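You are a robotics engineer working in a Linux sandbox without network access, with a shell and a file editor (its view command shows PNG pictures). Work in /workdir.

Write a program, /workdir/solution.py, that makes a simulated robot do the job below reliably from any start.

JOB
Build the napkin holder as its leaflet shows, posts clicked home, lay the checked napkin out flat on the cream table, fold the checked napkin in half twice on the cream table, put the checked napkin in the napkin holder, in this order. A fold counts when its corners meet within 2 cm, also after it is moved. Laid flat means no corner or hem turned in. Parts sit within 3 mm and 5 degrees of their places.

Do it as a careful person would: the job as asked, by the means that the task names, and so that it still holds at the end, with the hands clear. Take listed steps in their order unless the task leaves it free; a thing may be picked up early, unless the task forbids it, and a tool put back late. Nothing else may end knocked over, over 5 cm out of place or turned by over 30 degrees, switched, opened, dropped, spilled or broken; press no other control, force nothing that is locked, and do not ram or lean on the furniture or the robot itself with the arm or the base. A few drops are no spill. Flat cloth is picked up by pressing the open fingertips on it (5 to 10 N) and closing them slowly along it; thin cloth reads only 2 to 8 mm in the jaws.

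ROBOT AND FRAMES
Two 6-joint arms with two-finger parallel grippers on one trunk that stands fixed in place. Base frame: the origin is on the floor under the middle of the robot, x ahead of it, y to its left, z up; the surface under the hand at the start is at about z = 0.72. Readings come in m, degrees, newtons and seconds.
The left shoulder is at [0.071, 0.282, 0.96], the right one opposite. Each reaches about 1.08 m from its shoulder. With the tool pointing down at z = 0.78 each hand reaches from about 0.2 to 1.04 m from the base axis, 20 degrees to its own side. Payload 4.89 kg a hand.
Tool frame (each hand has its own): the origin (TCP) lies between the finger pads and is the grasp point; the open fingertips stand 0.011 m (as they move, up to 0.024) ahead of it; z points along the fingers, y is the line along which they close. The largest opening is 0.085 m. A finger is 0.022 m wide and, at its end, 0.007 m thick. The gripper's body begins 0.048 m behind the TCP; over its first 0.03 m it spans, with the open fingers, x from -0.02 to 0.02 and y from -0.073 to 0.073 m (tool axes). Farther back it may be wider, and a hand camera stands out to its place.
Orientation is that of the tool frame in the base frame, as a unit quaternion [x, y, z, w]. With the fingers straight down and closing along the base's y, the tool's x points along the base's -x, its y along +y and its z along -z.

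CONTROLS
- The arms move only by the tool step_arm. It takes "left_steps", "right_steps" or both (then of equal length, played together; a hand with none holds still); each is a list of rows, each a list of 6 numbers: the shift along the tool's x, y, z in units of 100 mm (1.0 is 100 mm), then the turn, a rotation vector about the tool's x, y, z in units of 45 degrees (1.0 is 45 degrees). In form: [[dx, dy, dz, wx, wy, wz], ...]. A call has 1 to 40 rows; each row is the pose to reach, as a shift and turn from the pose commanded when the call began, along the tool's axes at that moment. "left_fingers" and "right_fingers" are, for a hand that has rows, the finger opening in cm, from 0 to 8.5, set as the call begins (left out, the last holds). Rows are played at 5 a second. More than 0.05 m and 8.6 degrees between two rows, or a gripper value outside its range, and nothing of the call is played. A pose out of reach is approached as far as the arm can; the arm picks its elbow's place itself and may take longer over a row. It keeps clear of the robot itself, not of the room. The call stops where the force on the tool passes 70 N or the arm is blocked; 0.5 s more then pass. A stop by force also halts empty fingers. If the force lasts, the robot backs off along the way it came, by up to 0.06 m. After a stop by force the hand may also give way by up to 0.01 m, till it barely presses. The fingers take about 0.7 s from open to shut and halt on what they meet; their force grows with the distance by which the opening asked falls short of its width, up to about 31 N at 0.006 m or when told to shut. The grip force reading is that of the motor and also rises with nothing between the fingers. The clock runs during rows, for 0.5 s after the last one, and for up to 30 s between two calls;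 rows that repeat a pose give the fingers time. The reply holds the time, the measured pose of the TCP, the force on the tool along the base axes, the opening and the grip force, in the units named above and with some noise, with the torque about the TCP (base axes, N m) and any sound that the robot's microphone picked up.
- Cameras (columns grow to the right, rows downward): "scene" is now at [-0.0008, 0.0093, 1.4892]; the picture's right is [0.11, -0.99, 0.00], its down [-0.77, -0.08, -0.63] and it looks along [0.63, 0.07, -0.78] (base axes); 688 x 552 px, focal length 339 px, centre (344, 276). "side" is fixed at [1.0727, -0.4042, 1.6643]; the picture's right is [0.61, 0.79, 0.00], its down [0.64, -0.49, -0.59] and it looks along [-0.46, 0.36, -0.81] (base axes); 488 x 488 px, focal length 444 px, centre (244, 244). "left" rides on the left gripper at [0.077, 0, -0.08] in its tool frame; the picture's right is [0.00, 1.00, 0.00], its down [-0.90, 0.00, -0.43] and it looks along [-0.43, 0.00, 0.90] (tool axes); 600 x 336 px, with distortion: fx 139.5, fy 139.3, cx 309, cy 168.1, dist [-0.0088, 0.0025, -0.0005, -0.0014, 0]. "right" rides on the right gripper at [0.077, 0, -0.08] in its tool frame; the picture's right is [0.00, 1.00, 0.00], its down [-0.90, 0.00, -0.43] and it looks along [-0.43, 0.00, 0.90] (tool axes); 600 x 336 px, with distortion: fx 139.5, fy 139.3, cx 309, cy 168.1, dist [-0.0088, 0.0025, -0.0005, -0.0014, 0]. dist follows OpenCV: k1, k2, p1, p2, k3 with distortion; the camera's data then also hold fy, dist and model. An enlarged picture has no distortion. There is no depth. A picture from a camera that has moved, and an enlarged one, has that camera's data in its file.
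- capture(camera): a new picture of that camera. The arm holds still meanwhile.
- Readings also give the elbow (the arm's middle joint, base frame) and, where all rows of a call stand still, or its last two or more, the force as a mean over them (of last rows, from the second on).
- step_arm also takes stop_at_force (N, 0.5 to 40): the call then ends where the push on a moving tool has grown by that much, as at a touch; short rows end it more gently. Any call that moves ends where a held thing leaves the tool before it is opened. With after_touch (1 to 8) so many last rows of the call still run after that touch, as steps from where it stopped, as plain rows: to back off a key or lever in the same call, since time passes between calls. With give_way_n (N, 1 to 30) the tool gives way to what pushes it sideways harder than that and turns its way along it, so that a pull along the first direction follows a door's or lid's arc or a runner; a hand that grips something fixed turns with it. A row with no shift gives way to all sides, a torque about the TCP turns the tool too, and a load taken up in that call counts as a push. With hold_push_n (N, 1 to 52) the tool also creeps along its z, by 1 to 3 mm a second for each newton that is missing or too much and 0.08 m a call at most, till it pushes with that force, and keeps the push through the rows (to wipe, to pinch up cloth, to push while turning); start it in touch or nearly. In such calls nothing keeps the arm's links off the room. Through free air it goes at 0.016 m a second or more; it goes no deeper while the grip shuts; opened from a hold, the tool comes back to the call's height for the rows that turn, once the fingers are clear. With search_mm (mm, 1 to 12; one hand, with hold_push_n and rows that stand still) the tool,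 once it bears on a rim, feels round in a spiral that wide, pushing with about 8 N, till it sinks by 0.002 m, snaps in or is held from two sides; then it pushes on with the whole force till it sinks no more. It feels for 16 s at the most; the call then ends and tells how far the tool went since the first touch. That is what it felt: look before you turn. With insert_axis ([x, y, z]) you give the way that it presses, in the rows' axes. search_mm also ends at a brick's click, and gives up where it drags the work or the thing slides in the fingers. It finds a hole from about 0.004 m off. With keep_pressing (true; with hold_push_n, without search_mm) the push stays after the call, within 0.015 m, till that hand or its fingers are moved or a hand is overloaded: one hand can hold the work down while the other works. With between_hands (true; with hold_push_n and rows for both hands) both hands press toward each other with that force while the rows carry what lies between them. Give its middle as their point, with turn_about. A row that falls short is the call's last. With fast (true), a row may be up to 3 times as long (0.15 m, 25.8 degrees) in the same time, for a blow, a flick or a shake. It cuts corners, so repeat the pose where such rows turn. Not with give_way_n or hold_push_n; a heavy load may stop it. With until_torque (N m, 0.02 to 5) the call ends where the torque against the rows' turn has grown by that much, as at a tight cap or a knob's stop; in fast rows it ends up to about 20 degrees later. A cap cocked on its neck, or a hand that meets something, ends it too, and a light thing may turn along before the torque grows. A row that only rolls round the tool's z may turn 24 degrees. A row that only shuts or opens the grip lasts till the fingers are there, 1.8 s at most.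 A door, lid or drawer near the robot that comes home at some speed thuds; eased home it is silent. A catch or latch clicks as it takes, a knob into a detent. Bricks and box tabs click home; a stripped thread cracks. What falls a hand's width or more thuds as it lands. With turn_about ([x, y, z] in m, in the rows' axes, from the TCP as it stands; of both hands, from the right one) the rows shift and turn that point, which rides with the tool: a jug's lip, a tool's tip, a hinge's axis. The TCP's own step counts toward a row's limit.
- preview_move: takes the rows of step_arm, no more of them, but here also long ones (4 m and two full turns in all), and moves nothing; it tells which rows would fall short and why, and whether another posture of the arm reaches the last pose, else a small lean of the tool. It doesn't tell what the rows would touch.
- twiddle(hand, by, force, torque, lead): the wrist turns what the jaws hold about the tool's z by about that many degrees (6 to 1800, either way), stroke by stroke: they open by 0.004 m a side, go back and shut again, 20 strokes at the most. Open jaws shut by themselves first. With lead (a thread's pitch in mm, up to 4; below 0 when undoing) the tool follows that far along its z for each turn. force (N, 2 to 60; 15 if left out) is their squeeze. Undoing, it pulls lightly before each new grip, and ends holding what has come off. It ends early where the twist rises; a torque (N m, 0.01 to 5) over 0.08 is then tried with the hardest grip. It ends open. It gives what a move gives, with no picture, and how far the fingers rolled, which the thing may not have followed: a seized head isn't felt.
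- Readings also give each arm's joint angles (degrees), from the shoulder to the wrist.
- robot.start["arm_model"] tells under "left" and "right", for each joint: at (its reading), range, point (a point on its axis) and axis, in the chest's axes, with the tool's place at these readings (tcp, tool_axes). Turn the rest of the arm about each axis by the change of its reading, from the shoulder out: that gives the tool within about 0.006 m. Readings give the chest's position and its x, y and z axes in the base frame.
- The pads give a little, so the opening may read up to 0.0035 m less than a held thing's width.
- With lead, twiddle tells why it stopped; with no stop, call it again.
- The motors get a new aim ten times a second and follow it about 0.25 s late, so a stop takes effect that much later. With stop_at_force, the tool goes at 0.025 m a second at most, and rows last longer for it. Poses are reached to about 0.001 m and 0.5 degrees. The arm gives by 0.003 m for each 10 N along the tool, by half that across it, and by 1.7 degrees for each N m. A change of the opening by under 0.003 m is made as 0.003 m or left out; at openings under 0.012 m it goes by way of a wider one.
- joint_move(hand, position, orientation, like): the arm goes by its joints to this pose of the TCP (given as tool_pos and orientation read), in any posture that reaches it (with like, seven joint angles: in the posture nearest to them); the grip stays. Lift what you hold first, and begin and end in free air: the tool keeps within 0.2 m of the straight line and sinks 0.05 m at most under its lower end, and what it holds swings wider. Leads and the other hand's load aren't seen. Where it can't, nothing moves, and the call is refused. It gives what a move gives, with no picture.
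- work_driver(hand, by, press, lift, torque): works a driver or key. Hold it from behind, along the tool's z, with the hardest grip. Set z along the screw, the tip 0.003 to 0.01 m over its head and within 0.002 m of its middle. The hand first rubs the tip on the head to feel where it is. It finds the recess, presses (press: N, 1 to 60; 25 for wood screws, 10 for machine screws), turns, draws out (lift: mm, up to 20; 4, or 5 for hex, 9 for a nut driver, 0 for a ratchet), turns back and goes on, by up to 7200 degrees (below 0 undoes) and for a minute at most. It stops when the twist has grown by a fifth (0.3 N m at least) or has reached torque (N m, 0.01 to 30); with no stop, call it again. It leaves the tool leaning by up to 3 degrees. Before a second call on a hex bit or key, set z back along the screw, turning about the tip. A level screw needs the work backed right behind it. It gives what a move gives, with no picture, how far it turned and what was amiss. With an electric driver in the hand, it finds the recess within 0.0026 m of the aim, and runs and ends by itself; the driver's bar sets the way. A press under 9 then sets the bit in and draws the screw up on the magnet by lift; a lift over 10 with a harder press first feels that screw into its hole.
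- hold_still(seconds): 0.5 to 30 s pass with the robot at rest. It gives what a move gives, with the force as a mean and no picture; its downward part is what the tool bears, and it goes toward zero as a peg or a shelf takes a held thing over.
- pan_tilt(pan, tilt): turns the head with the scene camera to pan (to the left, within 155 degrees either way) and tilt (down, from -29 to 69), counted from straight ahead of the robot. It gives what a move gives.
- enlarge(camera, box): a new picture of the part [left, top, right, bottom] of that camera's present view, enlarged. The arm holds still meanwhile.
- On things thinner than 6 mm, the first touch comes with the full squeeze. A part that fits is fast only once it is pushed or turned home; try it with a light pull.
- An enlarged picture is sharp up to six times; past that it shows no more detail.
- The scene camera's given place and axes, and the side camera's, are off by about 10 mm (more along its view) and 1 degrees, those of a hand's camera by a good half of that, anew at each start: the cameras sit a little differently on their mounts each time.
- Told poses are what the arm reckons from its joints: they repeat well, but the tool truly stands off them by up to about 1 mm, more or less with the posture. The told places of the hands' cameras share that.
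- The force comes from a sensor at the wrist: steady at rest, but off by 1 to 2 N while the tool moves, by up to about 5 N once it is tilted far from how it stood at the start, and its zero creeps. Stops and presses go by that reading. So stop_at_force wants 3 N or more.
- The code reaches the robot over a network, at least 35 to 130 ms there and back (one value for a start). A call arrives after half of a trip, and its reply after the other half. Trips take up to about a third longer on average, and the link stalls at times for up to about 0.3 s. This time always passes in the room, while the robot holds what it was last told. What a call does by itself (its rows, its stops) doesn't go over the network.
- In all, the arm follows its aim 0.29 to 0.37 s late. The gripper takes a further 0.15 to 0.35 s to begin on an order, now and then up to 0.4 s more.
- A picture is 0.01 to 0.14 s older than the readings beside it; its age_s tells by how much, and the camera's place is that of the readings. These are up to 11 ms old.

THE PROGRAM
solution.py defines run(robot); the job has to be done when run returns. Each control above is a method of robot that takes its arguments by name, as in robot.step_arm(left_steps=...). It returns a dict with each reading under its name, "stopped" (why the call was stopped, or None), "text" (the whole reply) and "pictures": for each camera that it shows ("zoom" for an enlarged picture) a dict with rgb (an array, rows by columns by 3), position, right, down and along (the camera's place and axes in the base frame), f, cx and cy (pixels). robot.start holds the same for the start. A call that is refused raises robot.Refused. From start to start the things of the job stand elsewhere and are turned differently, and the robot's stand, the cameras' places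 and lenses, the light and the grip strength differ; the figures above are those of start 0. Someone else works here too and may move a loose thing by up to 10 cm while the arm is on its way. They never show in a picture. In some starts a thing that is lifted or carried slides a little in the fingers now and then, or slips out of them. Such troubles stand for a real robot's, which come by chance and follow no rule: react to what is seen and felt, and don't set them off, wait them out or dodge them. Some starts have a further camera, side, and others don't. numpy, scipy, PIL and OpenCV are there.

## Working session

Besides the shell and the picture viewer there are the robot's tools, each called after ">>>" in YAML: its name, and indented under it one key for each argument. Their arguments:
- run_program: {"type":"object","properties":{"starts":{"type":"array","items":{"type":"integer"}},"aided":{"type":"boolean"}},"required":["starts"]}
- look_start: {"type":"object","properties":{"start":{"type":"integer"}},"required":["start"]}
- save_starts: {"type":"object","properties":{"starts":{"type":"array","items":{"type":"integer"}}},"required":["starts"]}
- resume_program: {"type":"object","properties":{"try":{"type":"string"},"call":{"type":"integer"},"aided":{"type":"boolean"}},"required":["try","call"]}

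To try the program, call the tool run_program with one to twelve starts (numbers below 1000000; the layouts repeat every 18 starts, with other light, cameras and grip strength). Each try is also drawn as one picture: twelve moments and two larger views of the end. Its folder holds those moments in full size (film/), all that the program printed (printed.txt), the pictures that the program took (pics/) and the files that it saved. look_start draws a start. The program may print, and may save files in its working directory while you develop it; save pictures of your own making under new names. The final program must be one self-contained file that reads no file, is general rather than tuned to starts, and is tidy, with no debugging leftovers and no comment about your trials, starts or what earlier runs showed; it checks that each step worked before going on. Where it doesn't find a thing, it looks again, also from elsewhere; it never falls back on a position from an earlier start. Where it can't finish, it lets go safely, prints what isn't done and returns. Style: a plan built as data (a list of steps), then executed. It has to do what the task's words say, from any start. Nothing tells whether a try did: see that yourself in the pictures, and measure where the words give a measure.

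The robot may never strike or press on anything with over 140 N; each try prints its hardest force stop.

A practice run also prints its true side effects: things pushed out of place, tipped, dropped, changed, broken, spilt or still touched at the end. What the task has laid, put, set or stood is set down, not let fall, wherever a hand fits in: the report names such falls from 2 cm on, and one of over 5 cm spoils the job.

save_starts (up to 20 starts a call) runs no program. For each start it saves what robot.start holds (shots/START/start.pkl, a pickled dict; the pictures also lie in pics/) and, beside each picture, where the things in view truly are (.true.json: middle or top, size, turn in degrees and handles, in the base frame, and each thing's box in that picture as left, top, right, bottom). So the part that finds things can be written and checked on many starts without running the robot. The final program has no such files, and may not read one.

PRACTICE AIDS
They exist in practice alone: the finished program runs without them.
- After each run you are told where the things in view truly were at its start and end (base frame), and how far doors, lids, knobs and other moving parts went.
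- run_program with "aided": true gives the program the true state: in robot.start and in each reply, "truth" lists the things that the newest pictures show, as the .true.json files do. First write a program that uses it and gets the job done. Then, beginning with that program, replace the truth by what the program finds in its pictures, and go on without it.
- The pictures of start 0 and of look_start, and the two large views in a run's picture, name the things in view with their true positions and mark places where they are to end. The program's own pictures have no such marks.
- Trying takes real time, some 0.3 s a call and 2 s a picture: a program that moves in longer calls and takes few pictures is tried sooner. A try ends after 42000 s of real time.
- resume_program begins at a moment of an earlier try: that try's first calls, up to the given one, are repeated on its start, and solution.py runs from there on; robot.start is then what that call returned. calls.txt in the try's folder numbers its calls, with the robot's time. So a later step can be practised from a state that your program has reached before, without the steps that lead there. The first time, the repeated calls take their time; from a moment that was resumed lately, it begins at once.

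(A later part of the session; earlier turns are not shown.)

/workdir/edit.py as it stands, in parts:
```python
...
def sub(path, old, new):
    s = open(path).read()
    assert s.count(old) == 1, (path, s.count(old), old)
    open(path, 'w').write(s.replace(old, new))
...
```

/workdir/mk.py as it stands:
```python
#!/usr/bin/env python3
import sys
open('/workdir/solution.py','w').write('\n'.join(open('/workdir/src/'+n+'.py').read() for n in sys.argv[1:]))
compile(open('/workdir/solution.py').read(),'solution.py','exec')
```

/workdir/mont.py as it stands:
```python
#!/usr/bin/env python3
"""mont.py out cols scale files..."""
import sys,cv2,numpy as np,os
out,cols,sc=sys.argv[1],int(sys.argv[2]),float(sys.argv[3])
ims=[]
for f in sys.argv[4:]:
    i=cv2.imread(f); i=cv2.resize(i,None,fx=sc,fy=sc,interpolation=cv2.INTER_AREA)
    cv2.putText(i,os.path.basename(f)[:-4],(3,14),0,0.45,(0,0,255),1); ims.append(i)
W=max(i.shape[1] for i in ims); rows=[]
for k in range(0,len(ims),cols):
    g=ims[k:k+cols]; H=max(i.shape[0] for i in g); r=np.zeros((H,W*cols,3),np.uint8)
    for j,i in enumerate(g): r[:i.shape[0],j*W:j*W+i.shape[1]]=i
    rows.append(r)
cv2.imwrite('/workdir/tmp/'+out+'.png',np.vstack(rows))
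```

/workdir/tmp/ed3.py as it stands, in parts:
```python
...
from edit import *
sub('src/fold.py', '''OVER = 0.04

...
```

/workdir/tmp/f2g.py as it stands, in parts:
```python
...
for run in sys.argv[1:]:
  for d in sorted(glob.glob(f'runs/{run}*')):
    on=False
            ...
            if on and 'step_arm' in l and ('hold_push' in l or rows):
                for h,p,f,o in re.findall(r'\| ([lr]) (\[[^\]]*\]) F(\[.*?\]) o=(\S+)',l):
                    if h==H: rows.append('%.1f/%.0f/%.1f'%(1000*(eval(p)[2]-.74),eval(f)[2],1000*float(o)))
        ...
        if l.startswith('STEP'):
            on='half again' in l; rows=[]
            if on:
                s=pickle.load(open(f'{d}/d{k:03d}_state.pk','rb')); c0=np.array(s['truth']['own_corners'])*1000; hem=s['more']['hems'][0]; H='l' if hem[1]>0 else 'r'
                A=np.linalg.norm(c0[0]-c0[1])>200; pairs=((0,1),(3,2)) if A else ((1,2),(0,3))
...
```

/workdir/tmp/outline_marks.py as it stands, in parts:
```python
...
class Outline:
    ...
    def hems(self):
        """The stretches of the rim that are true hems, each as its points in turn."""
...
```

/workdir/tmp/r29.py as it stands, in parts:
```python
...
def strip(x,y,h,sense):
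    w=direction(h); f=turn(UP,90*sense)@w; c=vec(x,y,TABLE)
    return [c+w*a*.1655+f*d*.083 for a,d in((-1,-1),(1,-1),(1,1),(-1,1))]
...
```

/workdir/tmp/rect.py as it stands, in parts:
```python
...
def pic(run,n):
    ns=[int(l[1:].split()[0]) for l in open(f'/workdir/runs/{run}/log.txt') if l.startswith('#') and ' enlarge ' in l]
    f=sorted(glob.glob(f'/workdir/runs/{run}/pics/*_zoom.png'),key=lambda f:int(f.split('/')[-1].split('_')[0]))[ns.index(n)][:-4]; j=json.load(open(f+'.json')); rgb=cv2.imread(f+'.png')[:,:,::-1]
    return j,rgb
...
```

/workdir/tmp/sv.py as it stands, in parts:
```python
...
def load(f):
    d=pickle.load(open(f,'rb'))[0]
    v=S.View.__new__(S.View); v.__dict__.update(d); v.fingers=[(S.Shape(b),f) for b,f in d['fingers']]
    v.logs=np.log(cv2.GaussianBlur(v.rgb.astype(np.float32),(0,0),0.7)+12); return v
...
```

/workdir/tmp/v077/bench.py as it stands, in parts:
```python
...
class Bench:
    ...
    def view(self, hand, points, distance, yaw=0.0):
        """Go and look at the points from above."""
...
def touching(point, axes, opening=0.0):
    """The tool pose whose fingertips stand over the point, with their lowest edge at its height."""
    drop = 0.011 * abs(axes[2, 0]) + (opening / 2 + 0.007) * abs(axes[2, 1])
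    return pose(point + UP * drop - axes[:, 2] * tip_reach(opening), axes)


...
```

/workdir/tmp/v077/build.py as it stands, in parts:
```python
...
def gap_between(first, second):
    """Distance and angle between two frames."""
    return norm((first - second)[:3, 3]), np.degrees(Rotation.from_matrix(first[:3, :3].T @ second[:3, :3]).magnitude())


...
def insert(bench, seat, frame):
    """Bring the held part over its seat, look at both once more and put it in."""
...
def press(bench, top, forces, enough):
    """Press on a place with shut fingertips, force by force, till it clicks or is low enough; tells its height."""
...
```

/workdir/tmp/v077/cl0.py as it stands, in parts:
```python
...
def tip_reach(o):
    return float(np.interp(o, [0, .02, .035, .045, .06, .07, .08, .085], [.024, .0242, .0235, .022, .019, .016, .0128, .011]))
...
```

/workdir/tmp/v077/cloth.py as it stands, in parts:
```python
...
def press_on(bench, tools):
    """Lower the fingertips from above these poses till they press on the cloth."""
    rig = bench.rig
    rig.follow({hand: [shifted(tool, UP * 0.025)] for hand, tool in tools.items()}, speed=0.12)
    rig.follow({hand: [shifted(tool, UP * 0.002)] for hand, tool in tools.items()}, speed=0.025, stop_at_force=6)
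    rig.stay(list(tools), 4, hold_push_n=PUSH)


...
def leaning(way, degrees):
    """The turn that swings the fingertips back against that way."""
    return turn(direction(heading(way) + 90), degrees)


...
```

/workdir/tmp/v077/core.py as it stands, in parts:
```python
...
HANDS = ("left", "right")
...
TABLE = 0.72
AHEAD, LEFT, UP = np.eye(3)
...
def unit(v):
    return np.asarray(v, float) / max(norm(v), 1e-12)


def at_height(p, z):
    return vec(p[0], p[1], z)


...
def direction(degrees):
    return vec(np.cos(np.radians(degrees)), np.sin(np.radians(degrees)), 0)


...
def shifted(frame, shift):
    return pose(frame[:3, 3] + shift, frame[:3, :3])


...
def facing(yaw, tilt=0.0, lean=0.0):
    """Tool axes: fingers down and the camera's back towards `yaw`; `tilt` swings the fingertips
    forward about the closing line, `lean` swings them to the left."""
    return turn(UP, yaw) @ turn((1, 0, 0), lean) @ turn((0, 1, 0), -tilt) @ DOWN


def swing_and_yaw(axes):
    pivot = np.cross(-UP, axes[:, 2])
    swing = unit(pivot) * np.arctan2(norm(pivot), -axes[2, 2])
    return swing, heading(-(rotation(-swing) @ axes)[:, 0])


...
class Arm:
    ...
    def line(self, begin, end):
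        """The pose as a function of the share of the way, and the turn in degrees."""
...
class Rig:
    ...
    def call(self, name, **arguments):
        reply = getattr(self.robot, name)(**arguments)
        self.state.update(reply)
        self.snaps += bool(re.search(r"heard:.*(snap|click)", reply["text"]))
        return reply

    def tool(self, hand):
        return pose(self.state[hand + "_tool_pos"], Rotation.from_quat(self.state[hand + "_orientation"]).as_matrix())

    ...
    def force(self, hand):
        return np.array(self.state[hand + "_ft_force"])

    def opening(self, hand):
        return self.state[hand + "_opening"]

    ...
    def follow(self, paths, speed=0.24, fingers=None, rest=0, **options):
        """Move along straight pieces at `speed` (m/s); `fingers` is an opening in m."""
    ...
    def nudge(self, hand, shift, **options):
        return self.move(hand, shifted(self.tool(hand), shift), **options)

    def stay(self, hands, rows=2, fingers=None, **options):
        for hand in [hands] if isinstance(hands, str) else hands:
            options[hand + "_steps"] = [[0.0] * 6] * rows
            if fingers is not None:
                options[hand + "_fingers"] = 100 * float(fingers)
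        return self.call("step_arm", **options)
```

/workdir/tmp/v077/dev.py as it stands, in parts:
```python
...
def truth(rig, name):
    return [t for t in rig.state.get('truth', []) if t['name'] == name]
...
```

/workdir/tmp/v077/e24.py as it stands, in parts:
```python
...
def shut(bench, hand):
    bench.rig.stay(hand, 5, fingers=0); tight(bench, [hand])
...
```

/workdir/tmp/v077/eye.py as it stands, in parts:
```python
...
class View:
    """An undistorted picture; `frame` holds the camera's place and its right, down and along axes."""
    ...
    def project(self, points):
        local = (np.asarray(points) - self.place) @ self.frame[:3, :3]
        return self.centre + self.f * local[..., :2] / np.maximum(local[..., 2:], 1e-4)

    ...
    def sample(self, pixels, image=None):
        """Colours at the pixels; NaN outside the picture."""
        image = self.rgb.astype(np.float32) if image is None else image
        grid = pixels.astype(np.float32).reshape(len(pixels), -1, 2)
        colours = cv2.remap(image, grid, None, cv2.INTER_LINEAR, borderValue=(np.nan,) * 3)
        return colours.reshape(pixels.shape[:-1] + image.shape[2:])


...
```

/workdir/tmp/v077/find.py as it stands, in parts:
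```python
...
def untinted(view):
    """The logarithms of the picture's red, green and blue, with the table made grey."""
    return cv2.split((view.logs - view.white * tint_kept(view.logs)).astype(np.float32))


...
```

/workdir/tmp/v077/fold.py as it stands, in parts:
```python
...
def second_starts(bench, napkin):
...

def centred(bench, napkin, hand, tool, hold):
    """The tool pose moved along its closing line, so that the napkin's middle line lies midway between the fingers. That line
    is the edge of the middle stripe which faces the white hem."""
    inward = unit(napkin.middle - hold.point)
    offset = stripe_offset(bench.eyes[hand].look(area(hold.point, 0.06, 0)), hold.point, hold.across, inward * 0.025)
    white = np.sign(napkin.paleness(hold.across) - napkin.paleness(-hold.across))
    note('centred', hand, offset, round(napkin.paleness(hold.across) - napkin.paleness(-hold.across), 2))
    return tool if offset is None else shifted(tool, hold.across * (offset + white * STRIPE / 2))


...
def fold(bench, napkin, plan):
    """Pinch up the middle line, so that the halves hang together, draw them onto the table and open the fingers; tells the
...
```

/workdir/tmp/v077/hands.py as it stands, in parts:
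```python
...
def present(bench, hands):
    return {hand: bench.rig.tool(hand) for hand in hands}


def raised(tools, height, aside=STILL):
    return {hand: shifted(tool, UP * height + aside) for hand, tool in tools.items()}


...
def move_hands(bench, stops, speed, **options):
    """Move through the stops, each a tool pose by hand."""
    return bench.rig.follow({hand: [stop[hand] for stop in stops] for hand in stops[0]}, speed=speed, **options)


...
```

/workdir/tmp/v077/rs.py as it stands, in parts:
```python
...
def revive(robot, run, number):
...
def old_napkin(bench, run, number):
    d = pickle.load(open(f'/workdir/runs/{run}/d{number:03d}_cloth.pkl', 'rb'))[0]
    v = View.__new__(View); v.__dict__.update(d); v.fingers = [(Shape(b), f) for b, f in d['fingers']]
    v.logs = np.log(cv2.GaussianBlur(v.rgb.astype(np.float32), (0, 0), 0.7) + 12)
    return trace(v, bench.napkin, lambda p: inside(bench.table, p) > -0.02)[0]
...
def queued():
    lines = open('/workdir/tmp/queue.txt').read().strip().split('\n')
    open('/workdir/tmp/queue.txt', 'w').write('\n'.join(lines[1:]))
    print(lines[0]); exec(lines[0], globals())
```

```bash
cd /workdir; cat > src/x3.py <<'E'
RUN, PIC = '077_start147', 82
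TRIALS = []
def corners_now(bench, hand, tag):
    pic = bench.rig.call('enlarge', camera=hand, box=[245, 120, 373, 200])['pictures']['zoom']
    im = pic['rgb'][:, 60:-60, ::-1].copy(); cv2.putText(im, tag, (3, 40), 0, 0.7, (0, 0, 255), 2)
    cv2.imwrite(f's{bench.rig.n:03d}.jpg', im)
    return np.array(truth(bench.rig, 'checked napkin')[0]['own_corners'])
def run(robot):
    queued()
    bench = revive(robot, RUN, PIC); rig = bench.rig; napkin = old_napkin(bench, RUN, PIC)
    hem = bench.hems[0]
    now = present(bench, HANDS)
    cost, holds, tools, _ = min(second_starts(bench, napkin), key=lambda s: sum(gap_between(now[h], t)[1] for h, t in s[2].items()))
    H = max(HANDS, key=lambda h: holds[h].point @ hem); F = [h for h in HANDS if h != H][0]
    base = {h: holds[h].point + (centred(bench, napkin, h, t, holds[h]) - t)[:3, 3] for h, t in tools.items()}
    across = holds[H].across; inward = unit(at_height(base[F] - base[H], 0))
    def tool_at(h, site, bite, tilt, inset):
        out = -inward if h == H else inward
        axes = leaning(out, tilt) @ facing(swing_and_yaw(tools[h][:3, :3])[1])
        return touching(at_height(base[h] + across * site * 0.01035 - out * (inset - 0.012), TABLE), axes, bite)
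    def trial(site, bite=0.038, tilt=8, inset=0.012, push=14, pre=None, first=0, steps=(0.008,)):
        b0 = pre[0] if pre else bite
        T = {H: tool_at(H, site, b0, tilt, inset), F: tool_at(F, site, b0, 0, 0.012)}
        move_hands(bench, [raised(T, 0.035)], 0.15, fingers=b0)
        c0 = corners_now(bench, H, 'before')
        if first:
            press_on(bench, {F: T[F]}, push, -hem * 0.008)
            rig.stay([F], 5, fingers=0.008, hold_push_n=push)
            rig.nudge(F, UP * 0.008); rig.stay([F], 4, fingers=0)
            rig.nudge(F, UP * first); corners_now(bench, H, 'first')
        hands = [H] if first else list(HANDS)
        press_on(bench, {h: T[h] for h in hands}, push, -hem * 0.008)
        if pre:
            rig.stay(hands, 3, fingers=pre[1], hold_push_n=push); corners_now(bench, H, 'pre')
            move_hands(bench, [raised(present(bench, hands), 0.008 + pre[3])], 0.1)
            rig.stay(hands, 3, fingers=pre[2])
            move_hands(bench, [raised(present(bench, hands), -pre[3])], 0.025, stop_at_force=6)
            rig.stay(hands, 4, hold_push_n=push); corners_now(bench, H, 'pre2')
        for s in steps:
            rig.stay(hands, 5, fingers=s, hold_push_n=push)
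        rig.follow({h: [shifted(rig.tool(h), UP * 0.00065 * max(rig.force(h)[2] - 1.5, push - 2))] for h in hands})
        shut(bench, HANDS)
        o = [round(1000 * rig.opening(h), 1) for h in (H, F)]
        c1 = corners_now(bench, H, f'{site} {o[0]}')
        print(f's{site} b{bite} t{tilt} i{inset} p{push} pre{pre} f{first}', o, np.round(1000 * (c1 - c0) @ across).astype(int))
        rig.stay([F], 1) if not first else rig.nudge(F, -UP * first)
        rig.stay(HANDS, 5, hold_push_n=8); rig.stay(HANDS, 6, fingers=0.06, hold_push_n=8)
        move_hands(bench, [raised(present(bench, HANDS), 0.04)], 0.12)
    for t in TRIALS:
        trial(**t)
E
cat > tmp/queue.txt <<'E'
TRIALS=[dict(site=0,tilt=18),dict(site=6),dict(site=-6,tilt=18),dict(site=11,tilt=18),dict(site=-11)]
E
./mk.py core eye fit find outline bench build hands room flat fold dev rs x3; grep -n "def gap_between" -A4 src/*.py | head; grep -n "def swing_and_yaw" -A6 src/core.py
```

```text
src/build.py:133:def gap_between(first, second):
src/build.py-134-    """Distance and angle between two frames."""
src/build.py-135-    return norm((first - second)[:3, 3]), np.degrees(Rotation.from_matrix(first[:3, :3].T @ second[:3, :3]).magnitude())
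src/build.py-136-
src/build.py-137-
92:def swing_and_yaw(axes):
93-    pivot = np.cross(-UP, axes[:, 2])
94-    swing = unit(pivot) * np.arctan2(norm(pivot), -axes[2, 2])
95-    return swing, heading(-(rotation(-swing) @ axes)[:, 0])
96-
97-
98-# ---------------------------------------------------------------- the arms
```

```bash
cd /workdir; sed -i 's/- out \* (inset - 0.012), TABLE)/- out * (inset - 0.012 + 0.011 * np.sign(tilt)), TABLE)/' src/x3.py; ./mk.py core eye fit find outline bench build hands room flat fold dev rs x3
```

```text
(no output)
```

>>> resume_program:
  try: "077_start147"
  call: 552
  aided: true

```text
start 147: the program ran to its end; ended at 1263 s after 70 calls; force stops 0; side effects: none; picture: runs/078_start147/film.png
truly, at the start (base frame, m): oak slat middle [0.52, 0.038, 0.736], turned -88.0 degrees; oak slat middle [0.467, -0.04, 0.736], turned -101.0 degrees; oak slat middle [0.723, -0.295, 0.736], turned -153.0 degrees; oak slat middle [0.69, -0.176, 0.736], turned -1.0 degrees; grooved post middle [0.613, -0.126, 0.735], turned -56.0 degrees; grooved post middle [0.585, -0.239, 0.735], turned 72.0 degrees; grooved post middle [0.498, -0.293, 0.735], turned -146.0 degrees; grooved post middle [0.499, -0.213, 0.735], turned 42.0 degrees; checked napkin middle [0.726, 0.487, 0.744], its own corners [[0.68, 0.533, 0.721], [0.73, 0.402, 0.727], [0.808, 0.537, 0.731], [0.717, 0.624, 0.721]], 21% lying open; cream table top [0.785, -0.27, 0.72], turned -90.0 degrees; napkin holder top [0.69, 0.045, 0.732], turned -90.0 degrees; napkin holder middle [0.69, 0.045, 0.73], turned -90.0 degrees
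truly, at the end (base frame, m): oak slat middle [0.663, -0.087, 0.76], turned 179.0 degrees; oak slat middle [0.659, -0.308, 0.76], turned -1.0 degrees; oak slat middle [0.771, -0.199, 0.76], turned -91.0 degrees; oak slat middle [0.552, -0.195, 0.76], turned -91.0 degrees; grooved post middle [0.553, -0.086, 0.756], turned 179.0 degrees; grooved post middle [0.769, -0.309, 0.756], turned 178.0 degrees; grooved post middle [0.773, -0.089, 0.756], turned 179.0 degrees; grooved post middle [0.549, -0.306, 0.756], turned -2.0 degrees; checked napkin middle [0.627, 0.056, 0.723], its own corners [[0.779, -0.021, 0.721], [0.792, -0.016, 0.721], [0.482, -0.032, 0.723], [0.487, -0.033, 0.723]], 47% lying open; cream table top [0.785, -0.27, 0.72], turned -90.0 degrees; napkin holder top [0.661, -0.198, 0.732], turned -91.0 degrees; napkin holder middle [0.661, -0.198, 0.73], turned -91.0 degrees; napkin holder leaflet middle [0.936, -0.062, 0.853], turned -89.0 degrees
TRIALS=[dict(site=0,tilt=18),dict(site=6),dict(site=-6,tilt=18),dict(site=11,tilt=18),dict(site=-11)]
s0 b0.038 t18 i0.012 p14 preNone f0 [1.7, 2.0] [-16  -4   6  18]
s6 b0.038 t8 i0.012 p14 preNone f0 [2.0, 2.5] [-16  -8  29  23]
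s-6 b0.038 t18 i0.012 p14 preNone f0 [2.5, 2.5] [ 0  0 18 24]
s11 b0.038 t18 i0.012 p14 preNone f0 [2.5, 2.8] [-17 -14   0   0]
s-11 b0.038 t8 i0.012 p14 preNone f0 [2.8, 1.7] [-8 -9  9  4]
```

```bash
cd /workdir; ./mont.py x 4 0.8 runs/078_start147/s*.jpg
```

```text
(no output)
```

View /workdir/tmp/x.png

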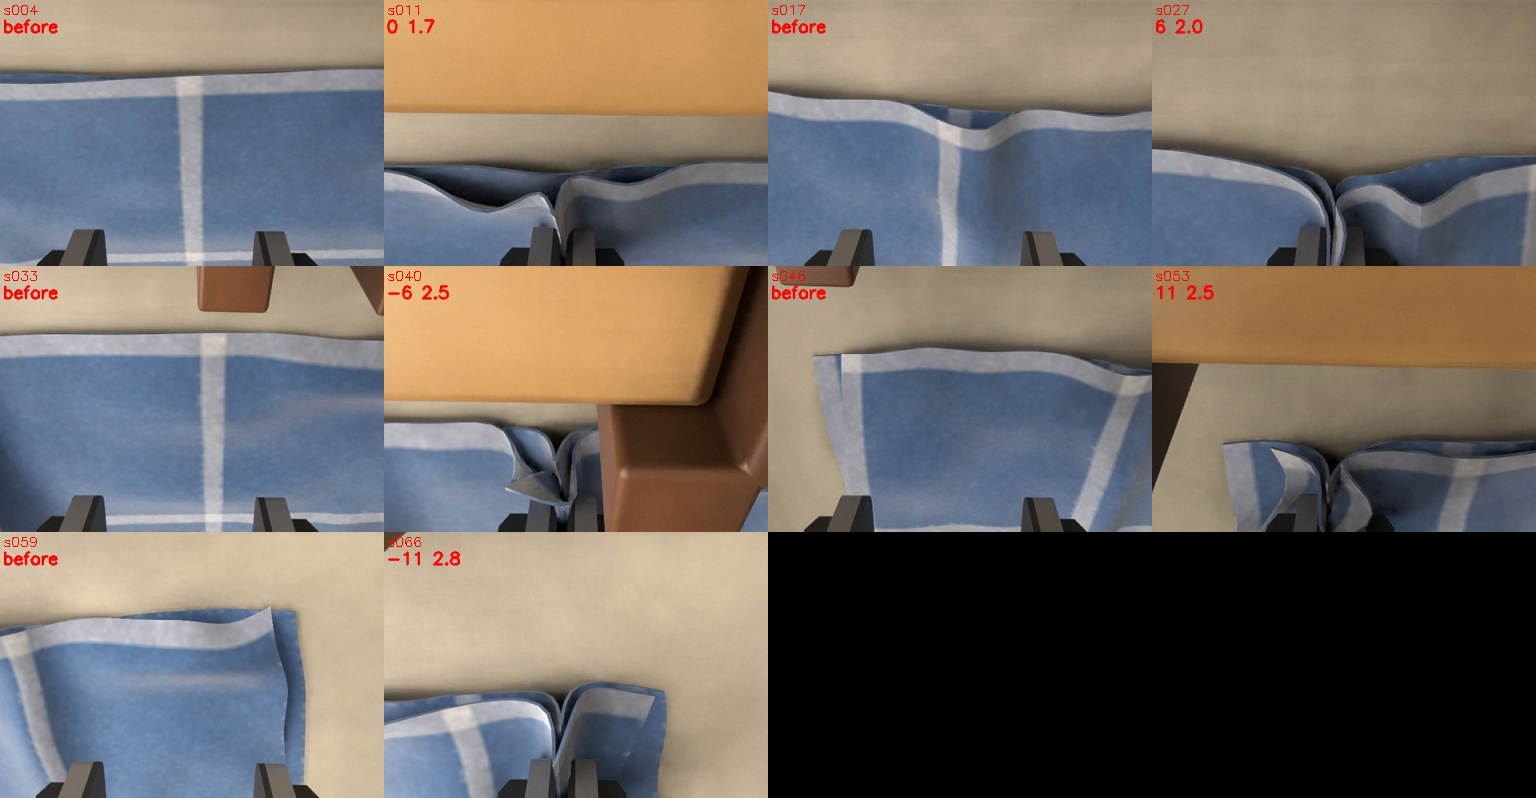

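```bash
cd /workdir; cat > tmp/queue.txt <<'E'
TRIALS=[dict(site=0,bite=.058)]
TRIALS=[dict(site=0,first=.02)]
TRIALS=[dict(site=0,pre=(.079,.069,.032,.012))]
TRIALS=[dict(site=0,inset=.003)]
E
```

```text
(no output)
```

>>> resume_program:
  try: "077_start147"
  call: 552
  aided: true

```text
start 147: the program ran to its end; ended at 1187 s after 18 calls; force stops 0; side effects: none; picture: runs/079_start147/film.png
truly, at the start (base frame, m): oak slat middle [0.52, 0.038, 0.736], turned -88.0 degrees; oak slat middle [0.467, -0.04, 0.736], turned -101.0 degrees; oak slat middle [0.723, -0.295, 0.736], turned -153.0 degrees; oak slat middle [0.69, -0.176, 0.736], turned -1.0 degrees; grooved post middle [0.613, -0.126, 0.735], turned -56.0 degrees; grooved post middle [0.585, -0.239, 0.735], turned 72.0 degrees; grooved post middle [0.498, -0.293, 0.735], turned -146.0 degrees; grooved post middle [0.499, -0.213, 0.735], turned 42.0 degrees; checked napkin middle [0.726, 0.487, 0.744], its own corners [[0.68, 0.533, 0.721], [0.73, 0.402, 0.727], [0.808, 0.537, 0.731], [0.717, 0.624, 0.721]], 21% lying open; cream table top [0.785, -0.27, 0.72], turned -90.0 degrees; napkin holder top [0.69, 0.045, 0.732], turned -90.0 degrees; napkin holder middle [0.69, 0.045, 0.73], turned -90.0 degrees
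truly, at the end (base frame, m): oak slat middle [0.663, -0.087, 0.76], turned 179.0 degrees; oak slat middle [0.659, -0.308, 0.76], turned -1.0 degrees; oak slat middle [0.771, -0.199, 0.76], turned -91.0 degrees; oak slat middle [0.552, -0.195, 0.76], turned -91.0 degrees; grooved post middle [0.553, -0.086, 0.756], turned 179.0 degrees; grooved post middle [0.769, -0.309, 0.756], turned 178.0 degrees; grooved post middle [0.773, -0.089, 0.756], turned 179.0 degrees; grooved post middle [0.549, -0.306, 0.756], turned -2.0 degrees; checked napkin middle [0.629, 0.054, 0.723], its own corners [[0.794, -0.013, 0.721], [0.791, -0.019, 0.721], [0.466, -0.018, 0.722], [0.472, -0.021, 0.721]], 48% lying open; cream table top [0.785, -0.27, 0.72], turned -90.0 degrees; napkin holder top [0.661, -0.198, 0.732], turned -91.0 degrees; napkin holder middle [0.661, -0.198, 0.73], turned -91.0 degrees; napkin holder leaflet middle [0.936, -0.062, 0.853], turned -89.0 degrees
TRIALS=[dict(site=0,bite=.058)]
s0 b0.058 t8 i0.012 p14 preNone f0 [2.5, 2.5] [-28 -25  36  34]
```

>>> resume_program:
  try: "077_start147"
  call: 552
  aided: true

```text
start 147: the program ran to its end; ended at 1186 s after 23 calls; force stops 0; side effects: none; picture: runs/080_start147/film.png
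truly, at the start (base frame, m): oak slat middle [0.52, 0.038, 0.736], turned -88.0 degrees; oak slat middle [0.467, -0.04, 0.736], turned -101.0 degrees; oak slat middle [0.723, -0.295, 0.736], turned -153.0 degrees; oak slat middle [0.69, -0.176, 0.736], turned -1.0 degrees; grooved post middle [0.613, -0.126, 0.735], turned -56.0 degrees; grooved post middle [0.585, -0.239, 0.735], turned 72.0 degrees; grooved post middle [0.498, -0.293, 0.735], turned -146.0 degrees; grooved post middle [0.499, -0.213, 0.735], turned 42.0 degrees; checked napkin middle [0.726, 0.487, 0.744], its own corners [[0.68, 0.533, 0.721], [0.73, 0.402, 0.727], [0.808, 0.537, 0.731], [0.717, 0.624, 0.721]], 21% lying open; cream table top [0.785, -0.27, 0.72], turned -90.0 degrees; napkin holder top [0.69, 0.045, 0.732], turned -90.0 degrees; napkin holder middle [0.69, 0.045, 0.73], turned -90.0 degrees
truly, at the end (base frame, m): oak slat middle [0.663, -0.087, 0.76], turned 179.0 degrees; oak slat middle [0.659, -0.308, 0.76], turned -1.0 degrees; oak slat middle [0.771, -0.199, 0.76], turned -91.0 degrees; oak slat middle [0.552, -0.195, 0.76], turned -91.0 degrees; grooved post middle [0.553, -0.086, 0.756], turned 179.0 degrees; grooved post middle [0.769, -0.309, 0.756], turned 178.0 degrees; grooved post middle [0.773, -0.089, 0.756], turned 179.0 degrees; grooved post middle [0.549, -0.306, 0.756], turned -2.0 degrees; checked napkin middle [0.635, 0.059, 0.723], its own corners [[0.799, -0.012, 0.722], [0.8, -0.014, 0.721], [0.471, -0.019, 0.723], [0.48, -0.023, 0.721]], 49% lying open; cream table top [0.785, -0.27, 0.72], turned -90.0 degrees; napkin holder top [0.661, -0.198, 0.732], turned -91.0 degrees; napkin holder middle [0.661, -0.198, 0.73], turned -91.0 degrees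; napkin holder leaflet middle [0.936, -0.062, 0.853], turned -89.0 degrees
TRIALS=[dict(site=0,first=.02)]
s0 b0.038 t8 i0.012 p14 preNone f0.02 [2.0, 2.0] [-15  -8  19  19]
```

>>> resume_program:
  try: "077_start147"
  call: 552
  aided: true

```text
start 147: the program ran to its end; ended at 1191 s after 22 calls; force stops 0; side effects: none; picture: runs/081_start147/film.png
truly, at the start (base frame, m): oak slat middle [0.52, 0.038, 0.736], turned -88.0 degrees; oak slat middle [0.467, -0.04, 0.736], turned -101.0 degrees; oak slat middle [0.723, -0.295, 0.736], turned -153.0 degrees; oak slat middle [0.69, -0.176, 0.736], turned -1.0 degrees; grooved post middle [0.613, -0.126, 0.735], turned -56.0 degrees; grooved post middle [0.585, -0.239, 0.735], turned 72.0 degrees; grooved post middle [0.498, -0.293, 0.735], turned -146.0 degrees; grooved post middle [0.499, -0.213, 0.735], turned 42.0 degrees; checked napkin middle [0.726, 0.487, 0.744], its own corners [[0.68, 0.533, 0.721], [0.73, 0.402, 0.727], [0.808, 0.537, 0.731], [0.717, 0.624, 0.721]], 21% lying open; cream table top [0.785, -0.27, 0.72], turned -90.0 degrees; napkin holder top [0.69, 0.045, 0.732], turned -90.0 degrees; napkin holder middle [0.69, 0.045, 0.73], turned -90.0 degrees
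truly, at the end (base frame, m): oak slat middle [0.663, -0.087, 0.76], turned 179.0 degrees; oak slat middle [0.659, -0.308, 0.76], turned -1.0 degrees; oak slat middle [0.771, -0.199, 0.76], turned -91.0 degrees; oak slat middle [0.552, -0.195, 0.76], turned -91.0 degrees; grooved post middle [0.553, -0.086, 0.756], turned 179.0 degrees; grooved post middle [0.769, -0.309, 0.756], turned 178.0 degrees; grooved post middle [0.773, -0.089, 0.756], turned 179.0 degrees; grooved post middle [0.549, -0.306, 0.756], turned -2.0 degrees; checked napkin middle [0.635, 0.049, 0.723], its own corners [[0.785, -0.029, 0.721], [0.8, -0.024, 0.721], [0.478, -0.034, 0.723], [0.489, -0.037, 0.721]], 48% lying open; cream table top [0.785, -0.27, 0.72], turned -90.0 degrees; napkin holder top [0.661, -0.198, 0.732], turned -91.0 degrees; napkin holder middle [0.661, -0.198, 0.73], turned -91.0 degrees; napkin holder leaflet middle [0.936, -0.062, 0.853], turned -89.0 degrees
TRIALS=[dict(site=0,pre=(.079,.069,.032,.012))]
s0 b0.038 t8 i0.012 p14 pre(0.079, 0.069, 0.032, 0.012) f0 [2.8, 1.7] [-32 -11  23  31]
```

>>> resume_program:
  try: "077_start147"
  call: 552
  aided: true

```text
start 147: the program ran to its end; ended at 1176 s after 15 calls; force stops 0; side effects: none; picture: runs/082_start147/film.png
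truly, at the start (base frame, m): oak slat middle [0.52, 0.038, 0.736], turned -88.0 degrees; oak slat middle [0.467, -0.04, 0.736], turned -101.0 degrees; oak slat middle [0.723, -0.295, 0.736], turned -153.0 degrees; oak slat middle [0.69, -0.176, 0.736], turned -1.0 degrees; grooved post middle [0.613, -0.126, 0.735], turned -56.0 degrees; grooved post middle [0.585, -0.239, 0.735], turned 72.0 degrees; grooved post middle [0.498, -0.293, 0.735], turned -146.0 degrees; grooved post middle [0.499, -0.213, 0.735], turned 42.0 degrees; checked napkin middle [0.726, 0.487, 0.744], its own corners [[0.68, 0.533, 0.721], [0.73, 0.402, 0.727], [0.808, 0.537, 0.731], [0.717, 0.624, 0.721]], 21% lying open; cream table top [0.785, -0.27, 0.72], turned -90.0 degrees; napkin holder top [0.69, 0.045, 0.732], turned -90.0 degrees; napkin holder middle [0.69, 0.045, 0.73], turned -90.0 degrees
truly, at the end (base frame, m): oak slat middle [0.663, -0.087, 0.76], turned 179.0 degrees; oak slat middle [0.659, -0.308, 0.76], turned -1.0 degrees; oak slat middle [0.771, -0.199, 0.76], turned -91.0 degrees; oak slat middle [0.552, -0.195, 0.76], turned -91.0 degrees; grooved post middle [0.553, -0.086, 0.756], turned 179.0 degrees; grooved post middle [0.769, -0.309, 0.756], turned 178.0 degrees; grooved post middle [0.773, -0.089, 0.756], turned 179.0 degrees; grooved post middle [0.549, -0.306, 0.756], turned -2.0 degrees; checked napkin middle [0.635, 0.05, 0.722], its own corners [[0.799, -0.019, 0.722], [0.8, -0.023, 0.721], [0.471, -0.029, 0.722], [0.48, -0.033, 0.721]], 49% lying open; cream table top [0.785, -0.27, 0.72], turned -90.0 degrees; napkin holder top [0.661, -0.198, 0.732], turned -91.0 degrees; napkin holder middle [0.661, -0.198, 0.73], turned -91.0 degrees;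 napkin holder leaflet middle [0.936, -0.062, 0.853], turned -89.0 degrees
TRIALS=[dict(site=0,inset=.003)]
s0 b0.038 t8 i0.003 p14 preNone f0 [2.5, 2.0] [-17  -9  21  21]
```

```bash
cd /workdir; ./mont.py x 4 0.8 runs/079_*/s*.jpg runs/080_*/s*.jpg runs/081_*/s*.jpg runs/082_*/s*.jpg
```

```text
(no output)
```

View /workdir/tmp/x.png

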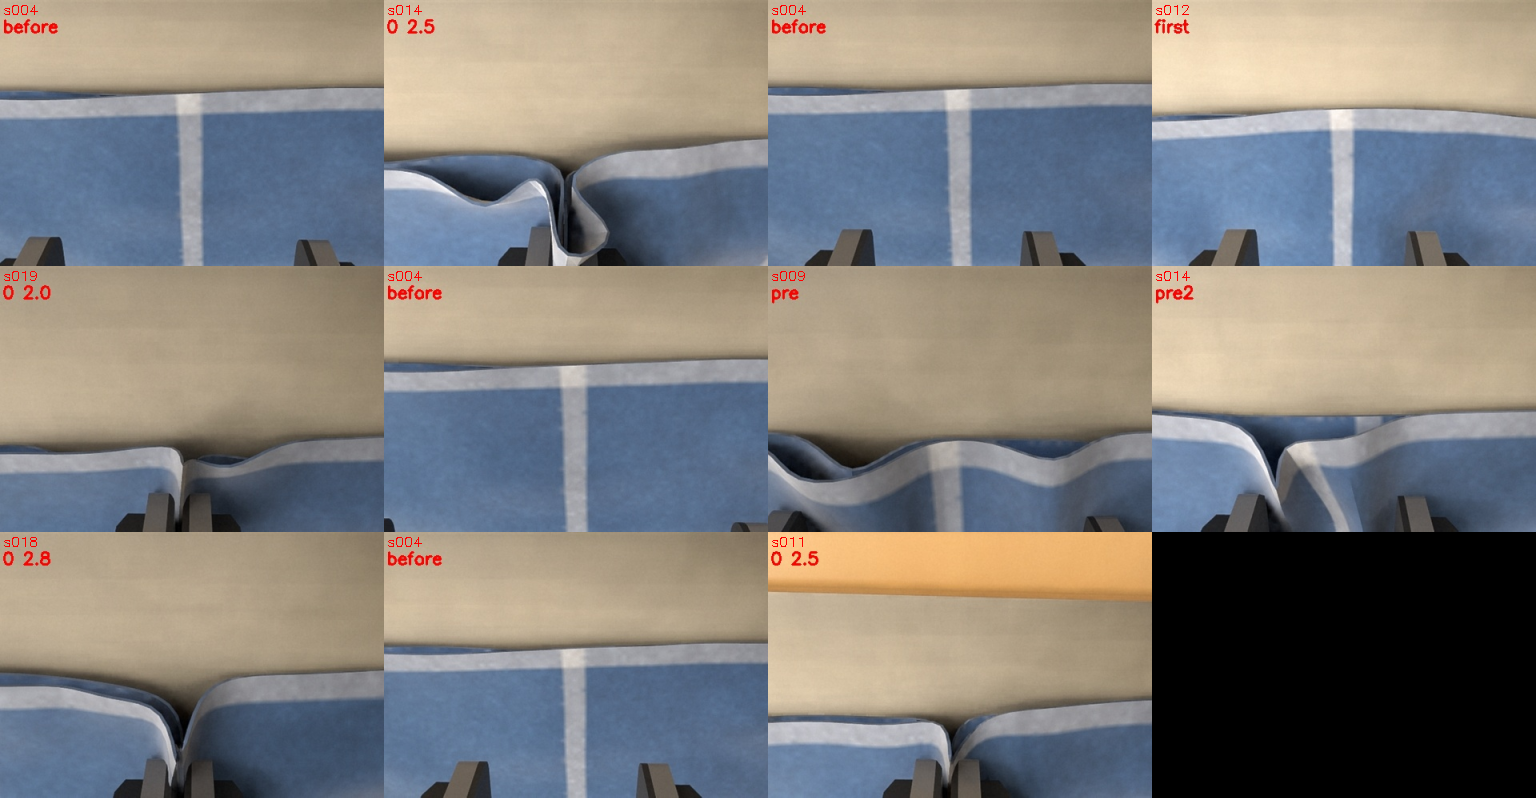

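```bash
cd /workdir; cat src/eye.py | sed -n 1,72p; grep -n "def untinted" -B1 -A12 src/*.py | head -40; grep -n "def sample" -A10 src/*.py | head -24
```

```text
# ---------------------------------------------------------------- pictures

class View:
    """An undistorted picture; `frame` holds the camera's place and its right, down and along axes."""

    def __init__(self, picture, trim=np.eye(4), white=None):
        self.rgb, self.white = picture["rgb"], white
        self.told = camera_frame(picture)
        self.frame = self.told @ trim
        self.f, self.centre = picture["f"], vec(picture["cx"], picture["cy"]) - 0.5
        self.logs = np.log(cv2.GaussianBlur(self.rgb.astype(np.float32), (0, 0), 0.7) + 12)
        self.fingers = []

    @property
    def place(self):
        return self.frame[:3, 3]

    def project(self, points):
        local = (np.asarray(points) - self.place) @ self.frame[:3, :3]
        return self.centre + self.f * local[..., :2] / np.maximum(local[..., 2:], 1e-4)

    def scale(self, points):
        """Pixels to the metre at these points."""
        return self.f / np.maximum((points - self.place) @ self.frame[:3, 2], 0.02)

    def sample(self, pixels, image=None):
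        """Colours at the pixels; NaN outside the picture."""
        image = self.rgb.astype(np.float32) if image is None else image
        grid = pixels.astype(np.float32).reshape(len(pixels), -1, 2)
        colours = cv2.remap(image, grid, None, cv2.INTER_LINEAR, borderValue=(np.nan,) * 3)
        return colours.reshape(pixels.shape[:-1] + image.shape[2:])


def camera_frame(picture):
    axes = np.column_stack([picture["right"], picture["down"], picture["along"]])
    return pose(picture["position"], Rotation.from_matrix(axes).as_matrix())


class Eye:
    """The camera on one hand; `trim` corrects its told place and `white` is the table's tint in it."""

    def __init__(self, rig, hand):
        self.rig, self.hand = rig, hand
        self.lens = View(rig.robot.start["pictures"][hand])
        self.mount = np.linalg.inv(rig.tool(hand)) @ self.lens.told
        self.trim, self.white = np.eye(4), None

    def look(self, points=None):
        """An enlarged picture that takes in the points as far as it can, or else the whole view."""
        tool, size = self.rig.tool(self.hand), vec(*self.lens.rgb.shape[1::-1])
        low, high = vec(0, 0), size
        if points is not None:
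            self.lens.frame = tool @ self.mount @ self.trim
            pixels = self.lens.project(points).clip(0, size)
            low, high = pixels.min(0), pixels.max(0)
        half = np.maximum((high - low) / 2, 24)
        middle = ((low + high) / 2).clip(half, size - half)
        box = np.r_[np.floor(middle - half), np.ceil(middle + half)].astype(int).tolist()
        picture = self.rig.call("enlarge", camera=self.hand, box=box)["pictures"]["zoom"]
        # The camera's place is reckoned from the tool's reading, so that the two can't disagree.
        place = self.rig.place(self.hand) + camera_frame(picture)[:3, :3] @ self.mount[:3, :3].T @ self.mount[:3, 3]
        view = View({**picture, "position": place}, self.trim, self.white)
        view.fingers = [(fingers_shape(round(self.rig.opening(self.hand), 3)), tool)]
        if self.white is None:
            view.white = self.white = table_white(view)
        return view

    def aim(self, target, distance, axes, slope=0.2):
        """The tool pose with these axes whose camera sees the target, at that slope towards the fingers."""
        return pose(target - axes @ (unit((-slope, 0, 1)) * distance + self.mount[:3, 3]), axes)
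src/find.py-20-
src/find.py:21:def untinted(view):
src/find.py-22-    """The logarithms of the picture's red, green and blue, with the table made grey."""
src/find.py-23-    return cv2.split((view.logs - view.white * tint_kept(view.logs)).astype(np.float32))
src/find.py-24-
src/find.py-25-
src/find.py-26-def colour_maps(view):
src/find.py-27-    """How much each pixel looks like the table, the plate, a post, a slat or the napkin."""
src/find.py-28-    red, green, blue = (cv2.GaussianBlur(colour, (0, 0), 0.8) for colour in untinted(view))
src/find.py-29-    warm, pink = red - blue, red + blue - 2 * green
src/find.py-30-    light = green - np.percentile(green, 90)
src/find.py-31-    return {"table": ramp(abs(warm), 0.11, 0.06) * ramp(abs(pink), 0.08, 0.04) * ramp(light, -0.9, -0.6),
src/find.py-32-            PLATE: ramp(warm, -0.07, -0.13) * ramp(warm, -0.4, -0.3) * ramp(pink, -0.04, 0),
src/find.py-33-            POST: ramp(pink, 0.02, 0.07) * ramp(pink, 0.42, 0.32) * ramp(warm, -0.13, -0.03),
src/eye.py:28:    def sample(self, pixels, image=None):
src/eye.py-29-        """Colours at the pixels; NaN outside the picture."""
src/eye.py-30-        image = self.rgb.astype(np.float32) if image is None else image
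src/eye.py-31-        grid = pixels.astype(np.float32).reshape(len(pixels), -1, 2)
src/eye.py-32-        colours = cv2.remap(image, grid, None, cv2.INTER_LINEAR, borderValue=(np.nan,) * 3)
src/eye.py-33-        return colours.reshape(pixels.shape[:-1] + image.shape[2:])
src/eye.py-34-
src/eye.py-35-
src/eye.py-36-def camera_frame(picture):
src/eye.py-37-    axes = np.column_stack([picture["right"], picture["down"], picture["along"]])
src/eye.py-38-    return pose(picture["position"], Rotation.from_matrix(axes).as_matrix())
```

```bash
cd /workdir; ls runs/077_start147/pics | sed -n 1,400p | grep -E "^(54|55)" ; cat runs/077_start147/pics/552*.json | head -40; cat lib.py | head -30; sed -n 1,40p st.py
```

```text
550_zoom.json
550_zoom.png
555_zoom.json
555_zoom.png
556_zoom.json
556_zoom.png
557_zoom.json
557_zoom.png
"""dev: load src modules into one namespace"""
import pickle,glob,sys,time
def load(*names):
    g={'__name__':'sol'}
    for n in names: exec(compile(open(f'/workdir/src/{n}.py').read(),n+'.py','exec'),g)
    del g['__name__']
    return g
def sheet(ims,cols,out,sc=1.0,labels=None):
    import cv2,numpy as np
    L=[]
    for k,i in enumerate(ims):
        i=np.nan_to_num(np.asarray(i)).clip(0,255).astype(np.uint8)
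        if i.ndim==2: i=np.dstack([i]*3)
        i=cv2.resize(np.ascontiguousarray(i[:,:,::-1]),None,fx=sc,fy=sc,interpolation=cv2.INTER_AREA)
        if labels: cv2.putText(i,str(labels[k]),(3,12),0,0.42,(0,0,255),1)
        L.append(i)
    W=max(i.shape[1] for i in L); rows=[]
    for k in range(0,len(L),cols):
        g=L[k:k+cols]; H=max(i.shape[0] for i in g); r=np.zeros((H,W*cols,3),np.uint8)
        for j,i in enumerate(g): r[:i.shape[0],j*W:j*W+i.shape[1]]=i
        rows.append(r)
    cv2.imwrite('/workdir/tmp/'+out+'.png',np.vstack(rows))
def survey():
    return {int(f.split('start')[1].split('/')[0]):pickle.load(open(f,'rb')) for f in sorted(glob.glob('/workdir/runs/016_*/data.pkl'))}
def reload_view(g,f):
    "dbg pickle -> View, things"
    v,things=pickle.load(open(f,'rb')); T=v['told']
    w=g['View'](dict(rgb=v['rgb'],position=T[:3,3],right=T[:3,0],down=T[:3,1],along=T[:3,2],f=v['f'],cx=v['centre'][0]+.5,cy=v['centre'][1]+.5),white=v['white'])
    w.frame=v['frame']; w.fingers=[(g['Shape'](b),F) for b,F in v['fingers']]
    kinds={len(g[k].boxes):g[k] for k in('POST','SLAT','PLATE')}
"recorded state -> bench"
import sys; sys.path.insert(0,'/workdir')
import ds,types,time,pickle,cv2,glob
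from ds import *
G=load('core','eye','fit','find','outline','bench','build','hands','room','flat','fold'); G['variant']=lambda n,o:o[0]; G['note']=lambda *a:None; ds.g.update(G); globals().update(G)
S0=pickle.load(open('/workdir/shots/0/start.pkl','rb'))
def bench_of(s):
    if isinstance(s,str): s=pickle.load(open(s,'rb'))
    b=Bench(types.SimpleNamespace(start=S0))
    b.table,b.holder,b.spot,b.trail=s['table'],s['holder'],s['spot'],s['trail']; b.back,b.back_end=s['back']; b.fitted={k:(POST if k[0]=='post' else SLAT) for k in SEATS}
    b.hems=s.get('more',{}).get('hems',[])
    return b
def layouts():
    "one bench per layout"
    out={s%18:bench_of(sorted(glob.glob(f'/workdir/runs/062_start{s}/d*_state.pk'))[0]) for s in range(84,96)}
    for f in sorted(glob.glob('/workdir/runs/0[6-9]*_start*/'),reverse=True):
        k=int(f.split('start')[1].split('/')[0].split('_')[0])%18; p=sorted(glob.glob(f+'d*_state.pk'))
        if k not in out and p:
            try: out[k]=bench_of(p[0])
            except Exception: pass
    return dict(sorted(out.items()))
def synth(c,yaw,a=.331,b=.331):
    plan=Plan(c,.45,.002,TABLE+.003); L=(plan.grid()-c)@turn(UP,yaw); m=(abs(L[...,0])<a/2+.002)&(abs(L[...,1])<b/2+.002)
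    return Outline(plan,m,(m&((abs(wrap(L[...,0],.083))<.003)|(abs(wrap(L[...,1],.083))<.003))&(np.abs(L[...,:2]).max(-1)<.162)&(np.abs(L[...,:2]).min(-1)<.12)).astype(np.float32))cat: 'runs/077_start147/pics/552*.json': No such file or directory
```

```bash
cd /workdir; cat runs/077_start147/pics/557_zoom.json | tr -d ' \n' | cut -c1-600; echo; grep -n "^#55[0-3] " runs/077_start147/log.txt | cut -c1-200; sed -n 548,558p runs/077_start147/calls.txt; ls runs/077_start147/pics | wc -l; ls runs/077_start147/pics | head -12
```

```text
{"position":[0.3938,0.0194,0.9231],"right":[0.0234,0.9997,0.0001],"down":[0.9031,-0.0211,0.4289],"along":[0.4288,-0.0099,-0.9033],"f":591.1,"cx":312.3,"cy":238.6,"age_s":0.048}

847:#550 t=1156.0 real=1971 enlarge {'camera': 'left', 'box': [200, 147, 417, 228]} 
849:#551 t=1156.0 real=1971 enlarge {'camera': 'left', 'box': [264, 115, 351, 189]} 
851:#552 t=1156.0 real=1972 enlarge {'camera': 'right', 'box': [256, 93, 357, 175]} 
853:#553 t=1158.7 real=1974 step_arm {'left_steps': 4, 'right_steps': 4} | l [0.6289, 0.1155, 0.7684] F[-0.3, 1.6, 0.5] o=0.0375 g=0.0 | r [0.6336, -0.0099, 0.7693] F[-0.7, 1.5, 0.7] o=0.0381 g=0.0 
548 1154.3 s step_arm
549 1156.0 s step_arm
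550 1156.1 s enlarge
551 1156.2 s enlarge
552 1156.3 s enlarge
553 1158.7 s step_arm
554 1160.6 s step_arm
555 1162.1 s step_arm
556 1164.6 s step_arm
557 1170.7 s step_arm
558 1172.3 s step_arm
328
000_left.json
000_left.png
000_right.json
000_right.png
000_scene.json
000_scene.png
000_side.json
000_side.png
005_zoom.json
005_zoom.png
009_zoom.json
009_zoom.png
```

```bash
cd /workdir; python3 - <<'E'
import edit
edit.sub('src/fold.py','''def centred(bench''','''def hem_offset(view, point, out):
    """How far out from the point the cloth ends."""
    offsets = np.arange(-0.015, 0.03, 0.0005)
    places = point + np.outer(offsets, out)[:, None] + np.outer(np.linspace(-0.024, 0.024, 17), np.cross(UP, out))
    red, _, blue = untinted(view)
    profile = np.median(view.sample(view.project(places), blue - red), axis=1)
    bare = profile[-6:].mean()
    end = np.flatnonzero(profile > bare + 0.1).max(initial=0)
    return offsets[np.flatnonzero(profile > (bare + profile[max(0, end - 6)]) / 2).max(initial=0)]


def centred(bench''')
E
cat > tmp/hem.py <<'E'
import sys,re,json; sys.path.insert(0,'/workdir')
from st import *
ims=[]
for run in sys.argv[1:]:
  for d in sorted(glob.glob(f'runs/{run}*')):
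    zooms=sorted(glob.glob(d+'/pics/*_zoom.png'),key=lambda f:int(f.split('/')[-1].split('_')[0])); n=-1; on=False
    for l in open(d+'/log.txt'):
        if l.startswith('#'):
            if ' enlarge ' in l: n+=1
            if on and 'hold_push' in l and press is None: press={h:np.array(eval(v)) for h,v in re.findall(r'\| ([lr]) (\[[^\]]*\])',l)}
            continue
        l=l[6:].strip()
        if l.startswith('cloth') and not on: k=int(l.split()[1])
        if l.startswith('STEP'): on='half again' in l; pic={}; press=None
        if not on: continue
        if l.startswith('fold'): tools=eval(l[5:])
        if l.startswith('centred'): pic[l.split()[1]]=zooms[n]
        if l.startswith('pinch'):
            on=False; pin=eval(l[6:])
            s=pickle.load(open(f'{d}/d{k:03d}_state.pk','rb')); hem=s['more']['hems'][0]; o=0 if hem[1]>0 else 1; H=HANDS[o]
            j=json.load(open(pic[H][:-3]+'json')); j['rgb']=cv2.imread(pic[H])[:,:,::-1].copy()
            v=View(j,s['eyes'][H][1],s['eyes'][H][2]); yaw,tilt=tools[o][2:4]
            out=direction(yaw); out*=np.sign(out@hem)
            t=np.radians(tilt); corner=at_height(press[H[0]]+out*(0.011*np.cos(t)-tip_reach(.038)*np.sin(t)),TABLE+.002)
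            e=hem_offset(v,corner,out)
            print(d[-3:],'tilt',tilt,'cam','out' if (v.place-corner)@out>0 else 'in','inset %.1f'%(1000*e),pin[o][0],'THIN'*(pin[o][0]<.00225))
            im=j['rgb'][:,:,::-1].copy(); a=np.cross(UP,out)
            for q,c in ((corner,(0,0,255)),(corner+out*e,(0,255,0))):
                for sgn in (1,-1):
                    p=v.project(np.array([q+a*sgn*.019,q+a*sgn*.026])).astype(int); cv2.line(im,tuple(map(int,p[0])),tuple(map(int,p[1])),c,1)
            u=v.project(corner).astype(int); im=cv2.getRectSubPix(im,(260,150),(float(u[0]),float(u[1]))); cv2.putText(im,'%s t%d %.0f o%.1f'%(d[-3:],tilt,1000*e,1000*pin[o][0]),(3,14),0,.5,(0,0,255),1); ims.append(im)
while len(ims)%6: ims.append(ims[0]*0)
cv2.imwrite('tmp/x.png',np.vstack([np.hstack(ims[k:k+6]) for k in range(0,len(ims),6)]))
E
python3 tmp/hem.py 076 077 | sort -k3,3n -k7,7n
```

```text
141 tilt 0 cam out inset 0.5 0.0027 
153 tilt 0 cam out inset 0.5 0.0021 THIN
136 tilt 0 cam out inset 1.5 0.002 THIN
140 tilt 0 cam out inset 4.0 0.0017 THIN
140 tilt 0 cam out inset 4.5 0.0019 THIN
143 tilt 0 cam out inset 4.5 0.0019 THIN
142 tilt 0 cam out inset 6.0 0.0029 
152 tilt 0 cam out inset 10.5 0.002 THIN
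149 tilt 8 cam out inset 11.0 0.0024 
153 tilt 8 cam out inset 11.5 0.0032 
144 tilt 8 cam out inset 12.0 0.0024 
155 tilt 8 cam out inset 12.0 0.002 THIN
151 tilt 8 cam out inset 12.5 0.0027 
148 tilt 8 cam out inset 13.5 0.0024 
154 tilt 8 cam out inset 13.5 0.0019 THIN
133 tilt 8 cam out inset 14.0 0.0024 
145 tilt 8 cam out inset 14.5 0.0021 THIN
149 tilt 8 cam out inset 15.0 0.002 THIN
150 tilt 8 cam out inset 15.0 0.0023 
134 tilt 8 cam out inset 16.5 0.0023 
146 tilt 8 cam out inset 16.5 0.0023 
136 tilt 8 cam out inset 17.0 0.0023 
141 tilt 8 cam out inset 17.0 0.0027 
137 tilt 8 cam out inset 17.5 0.0019 THIN
138 tilt 8 cam out inset 17.5 0.0025 
132 tilt 8 cam out inset 18.5 0.0024 
147 tilt 8 cam out inset 18.5 0.0017 THIN
142 tilt 8 cam out inset 19.0 0.0023 
155 tilt 8 cam out inset 19.0 0.002 THIN
135 tilt 8 cam out inset 20.5 0.002 THIN
152 tilt 8 cam out inset 20.5 0.002 THIN
```

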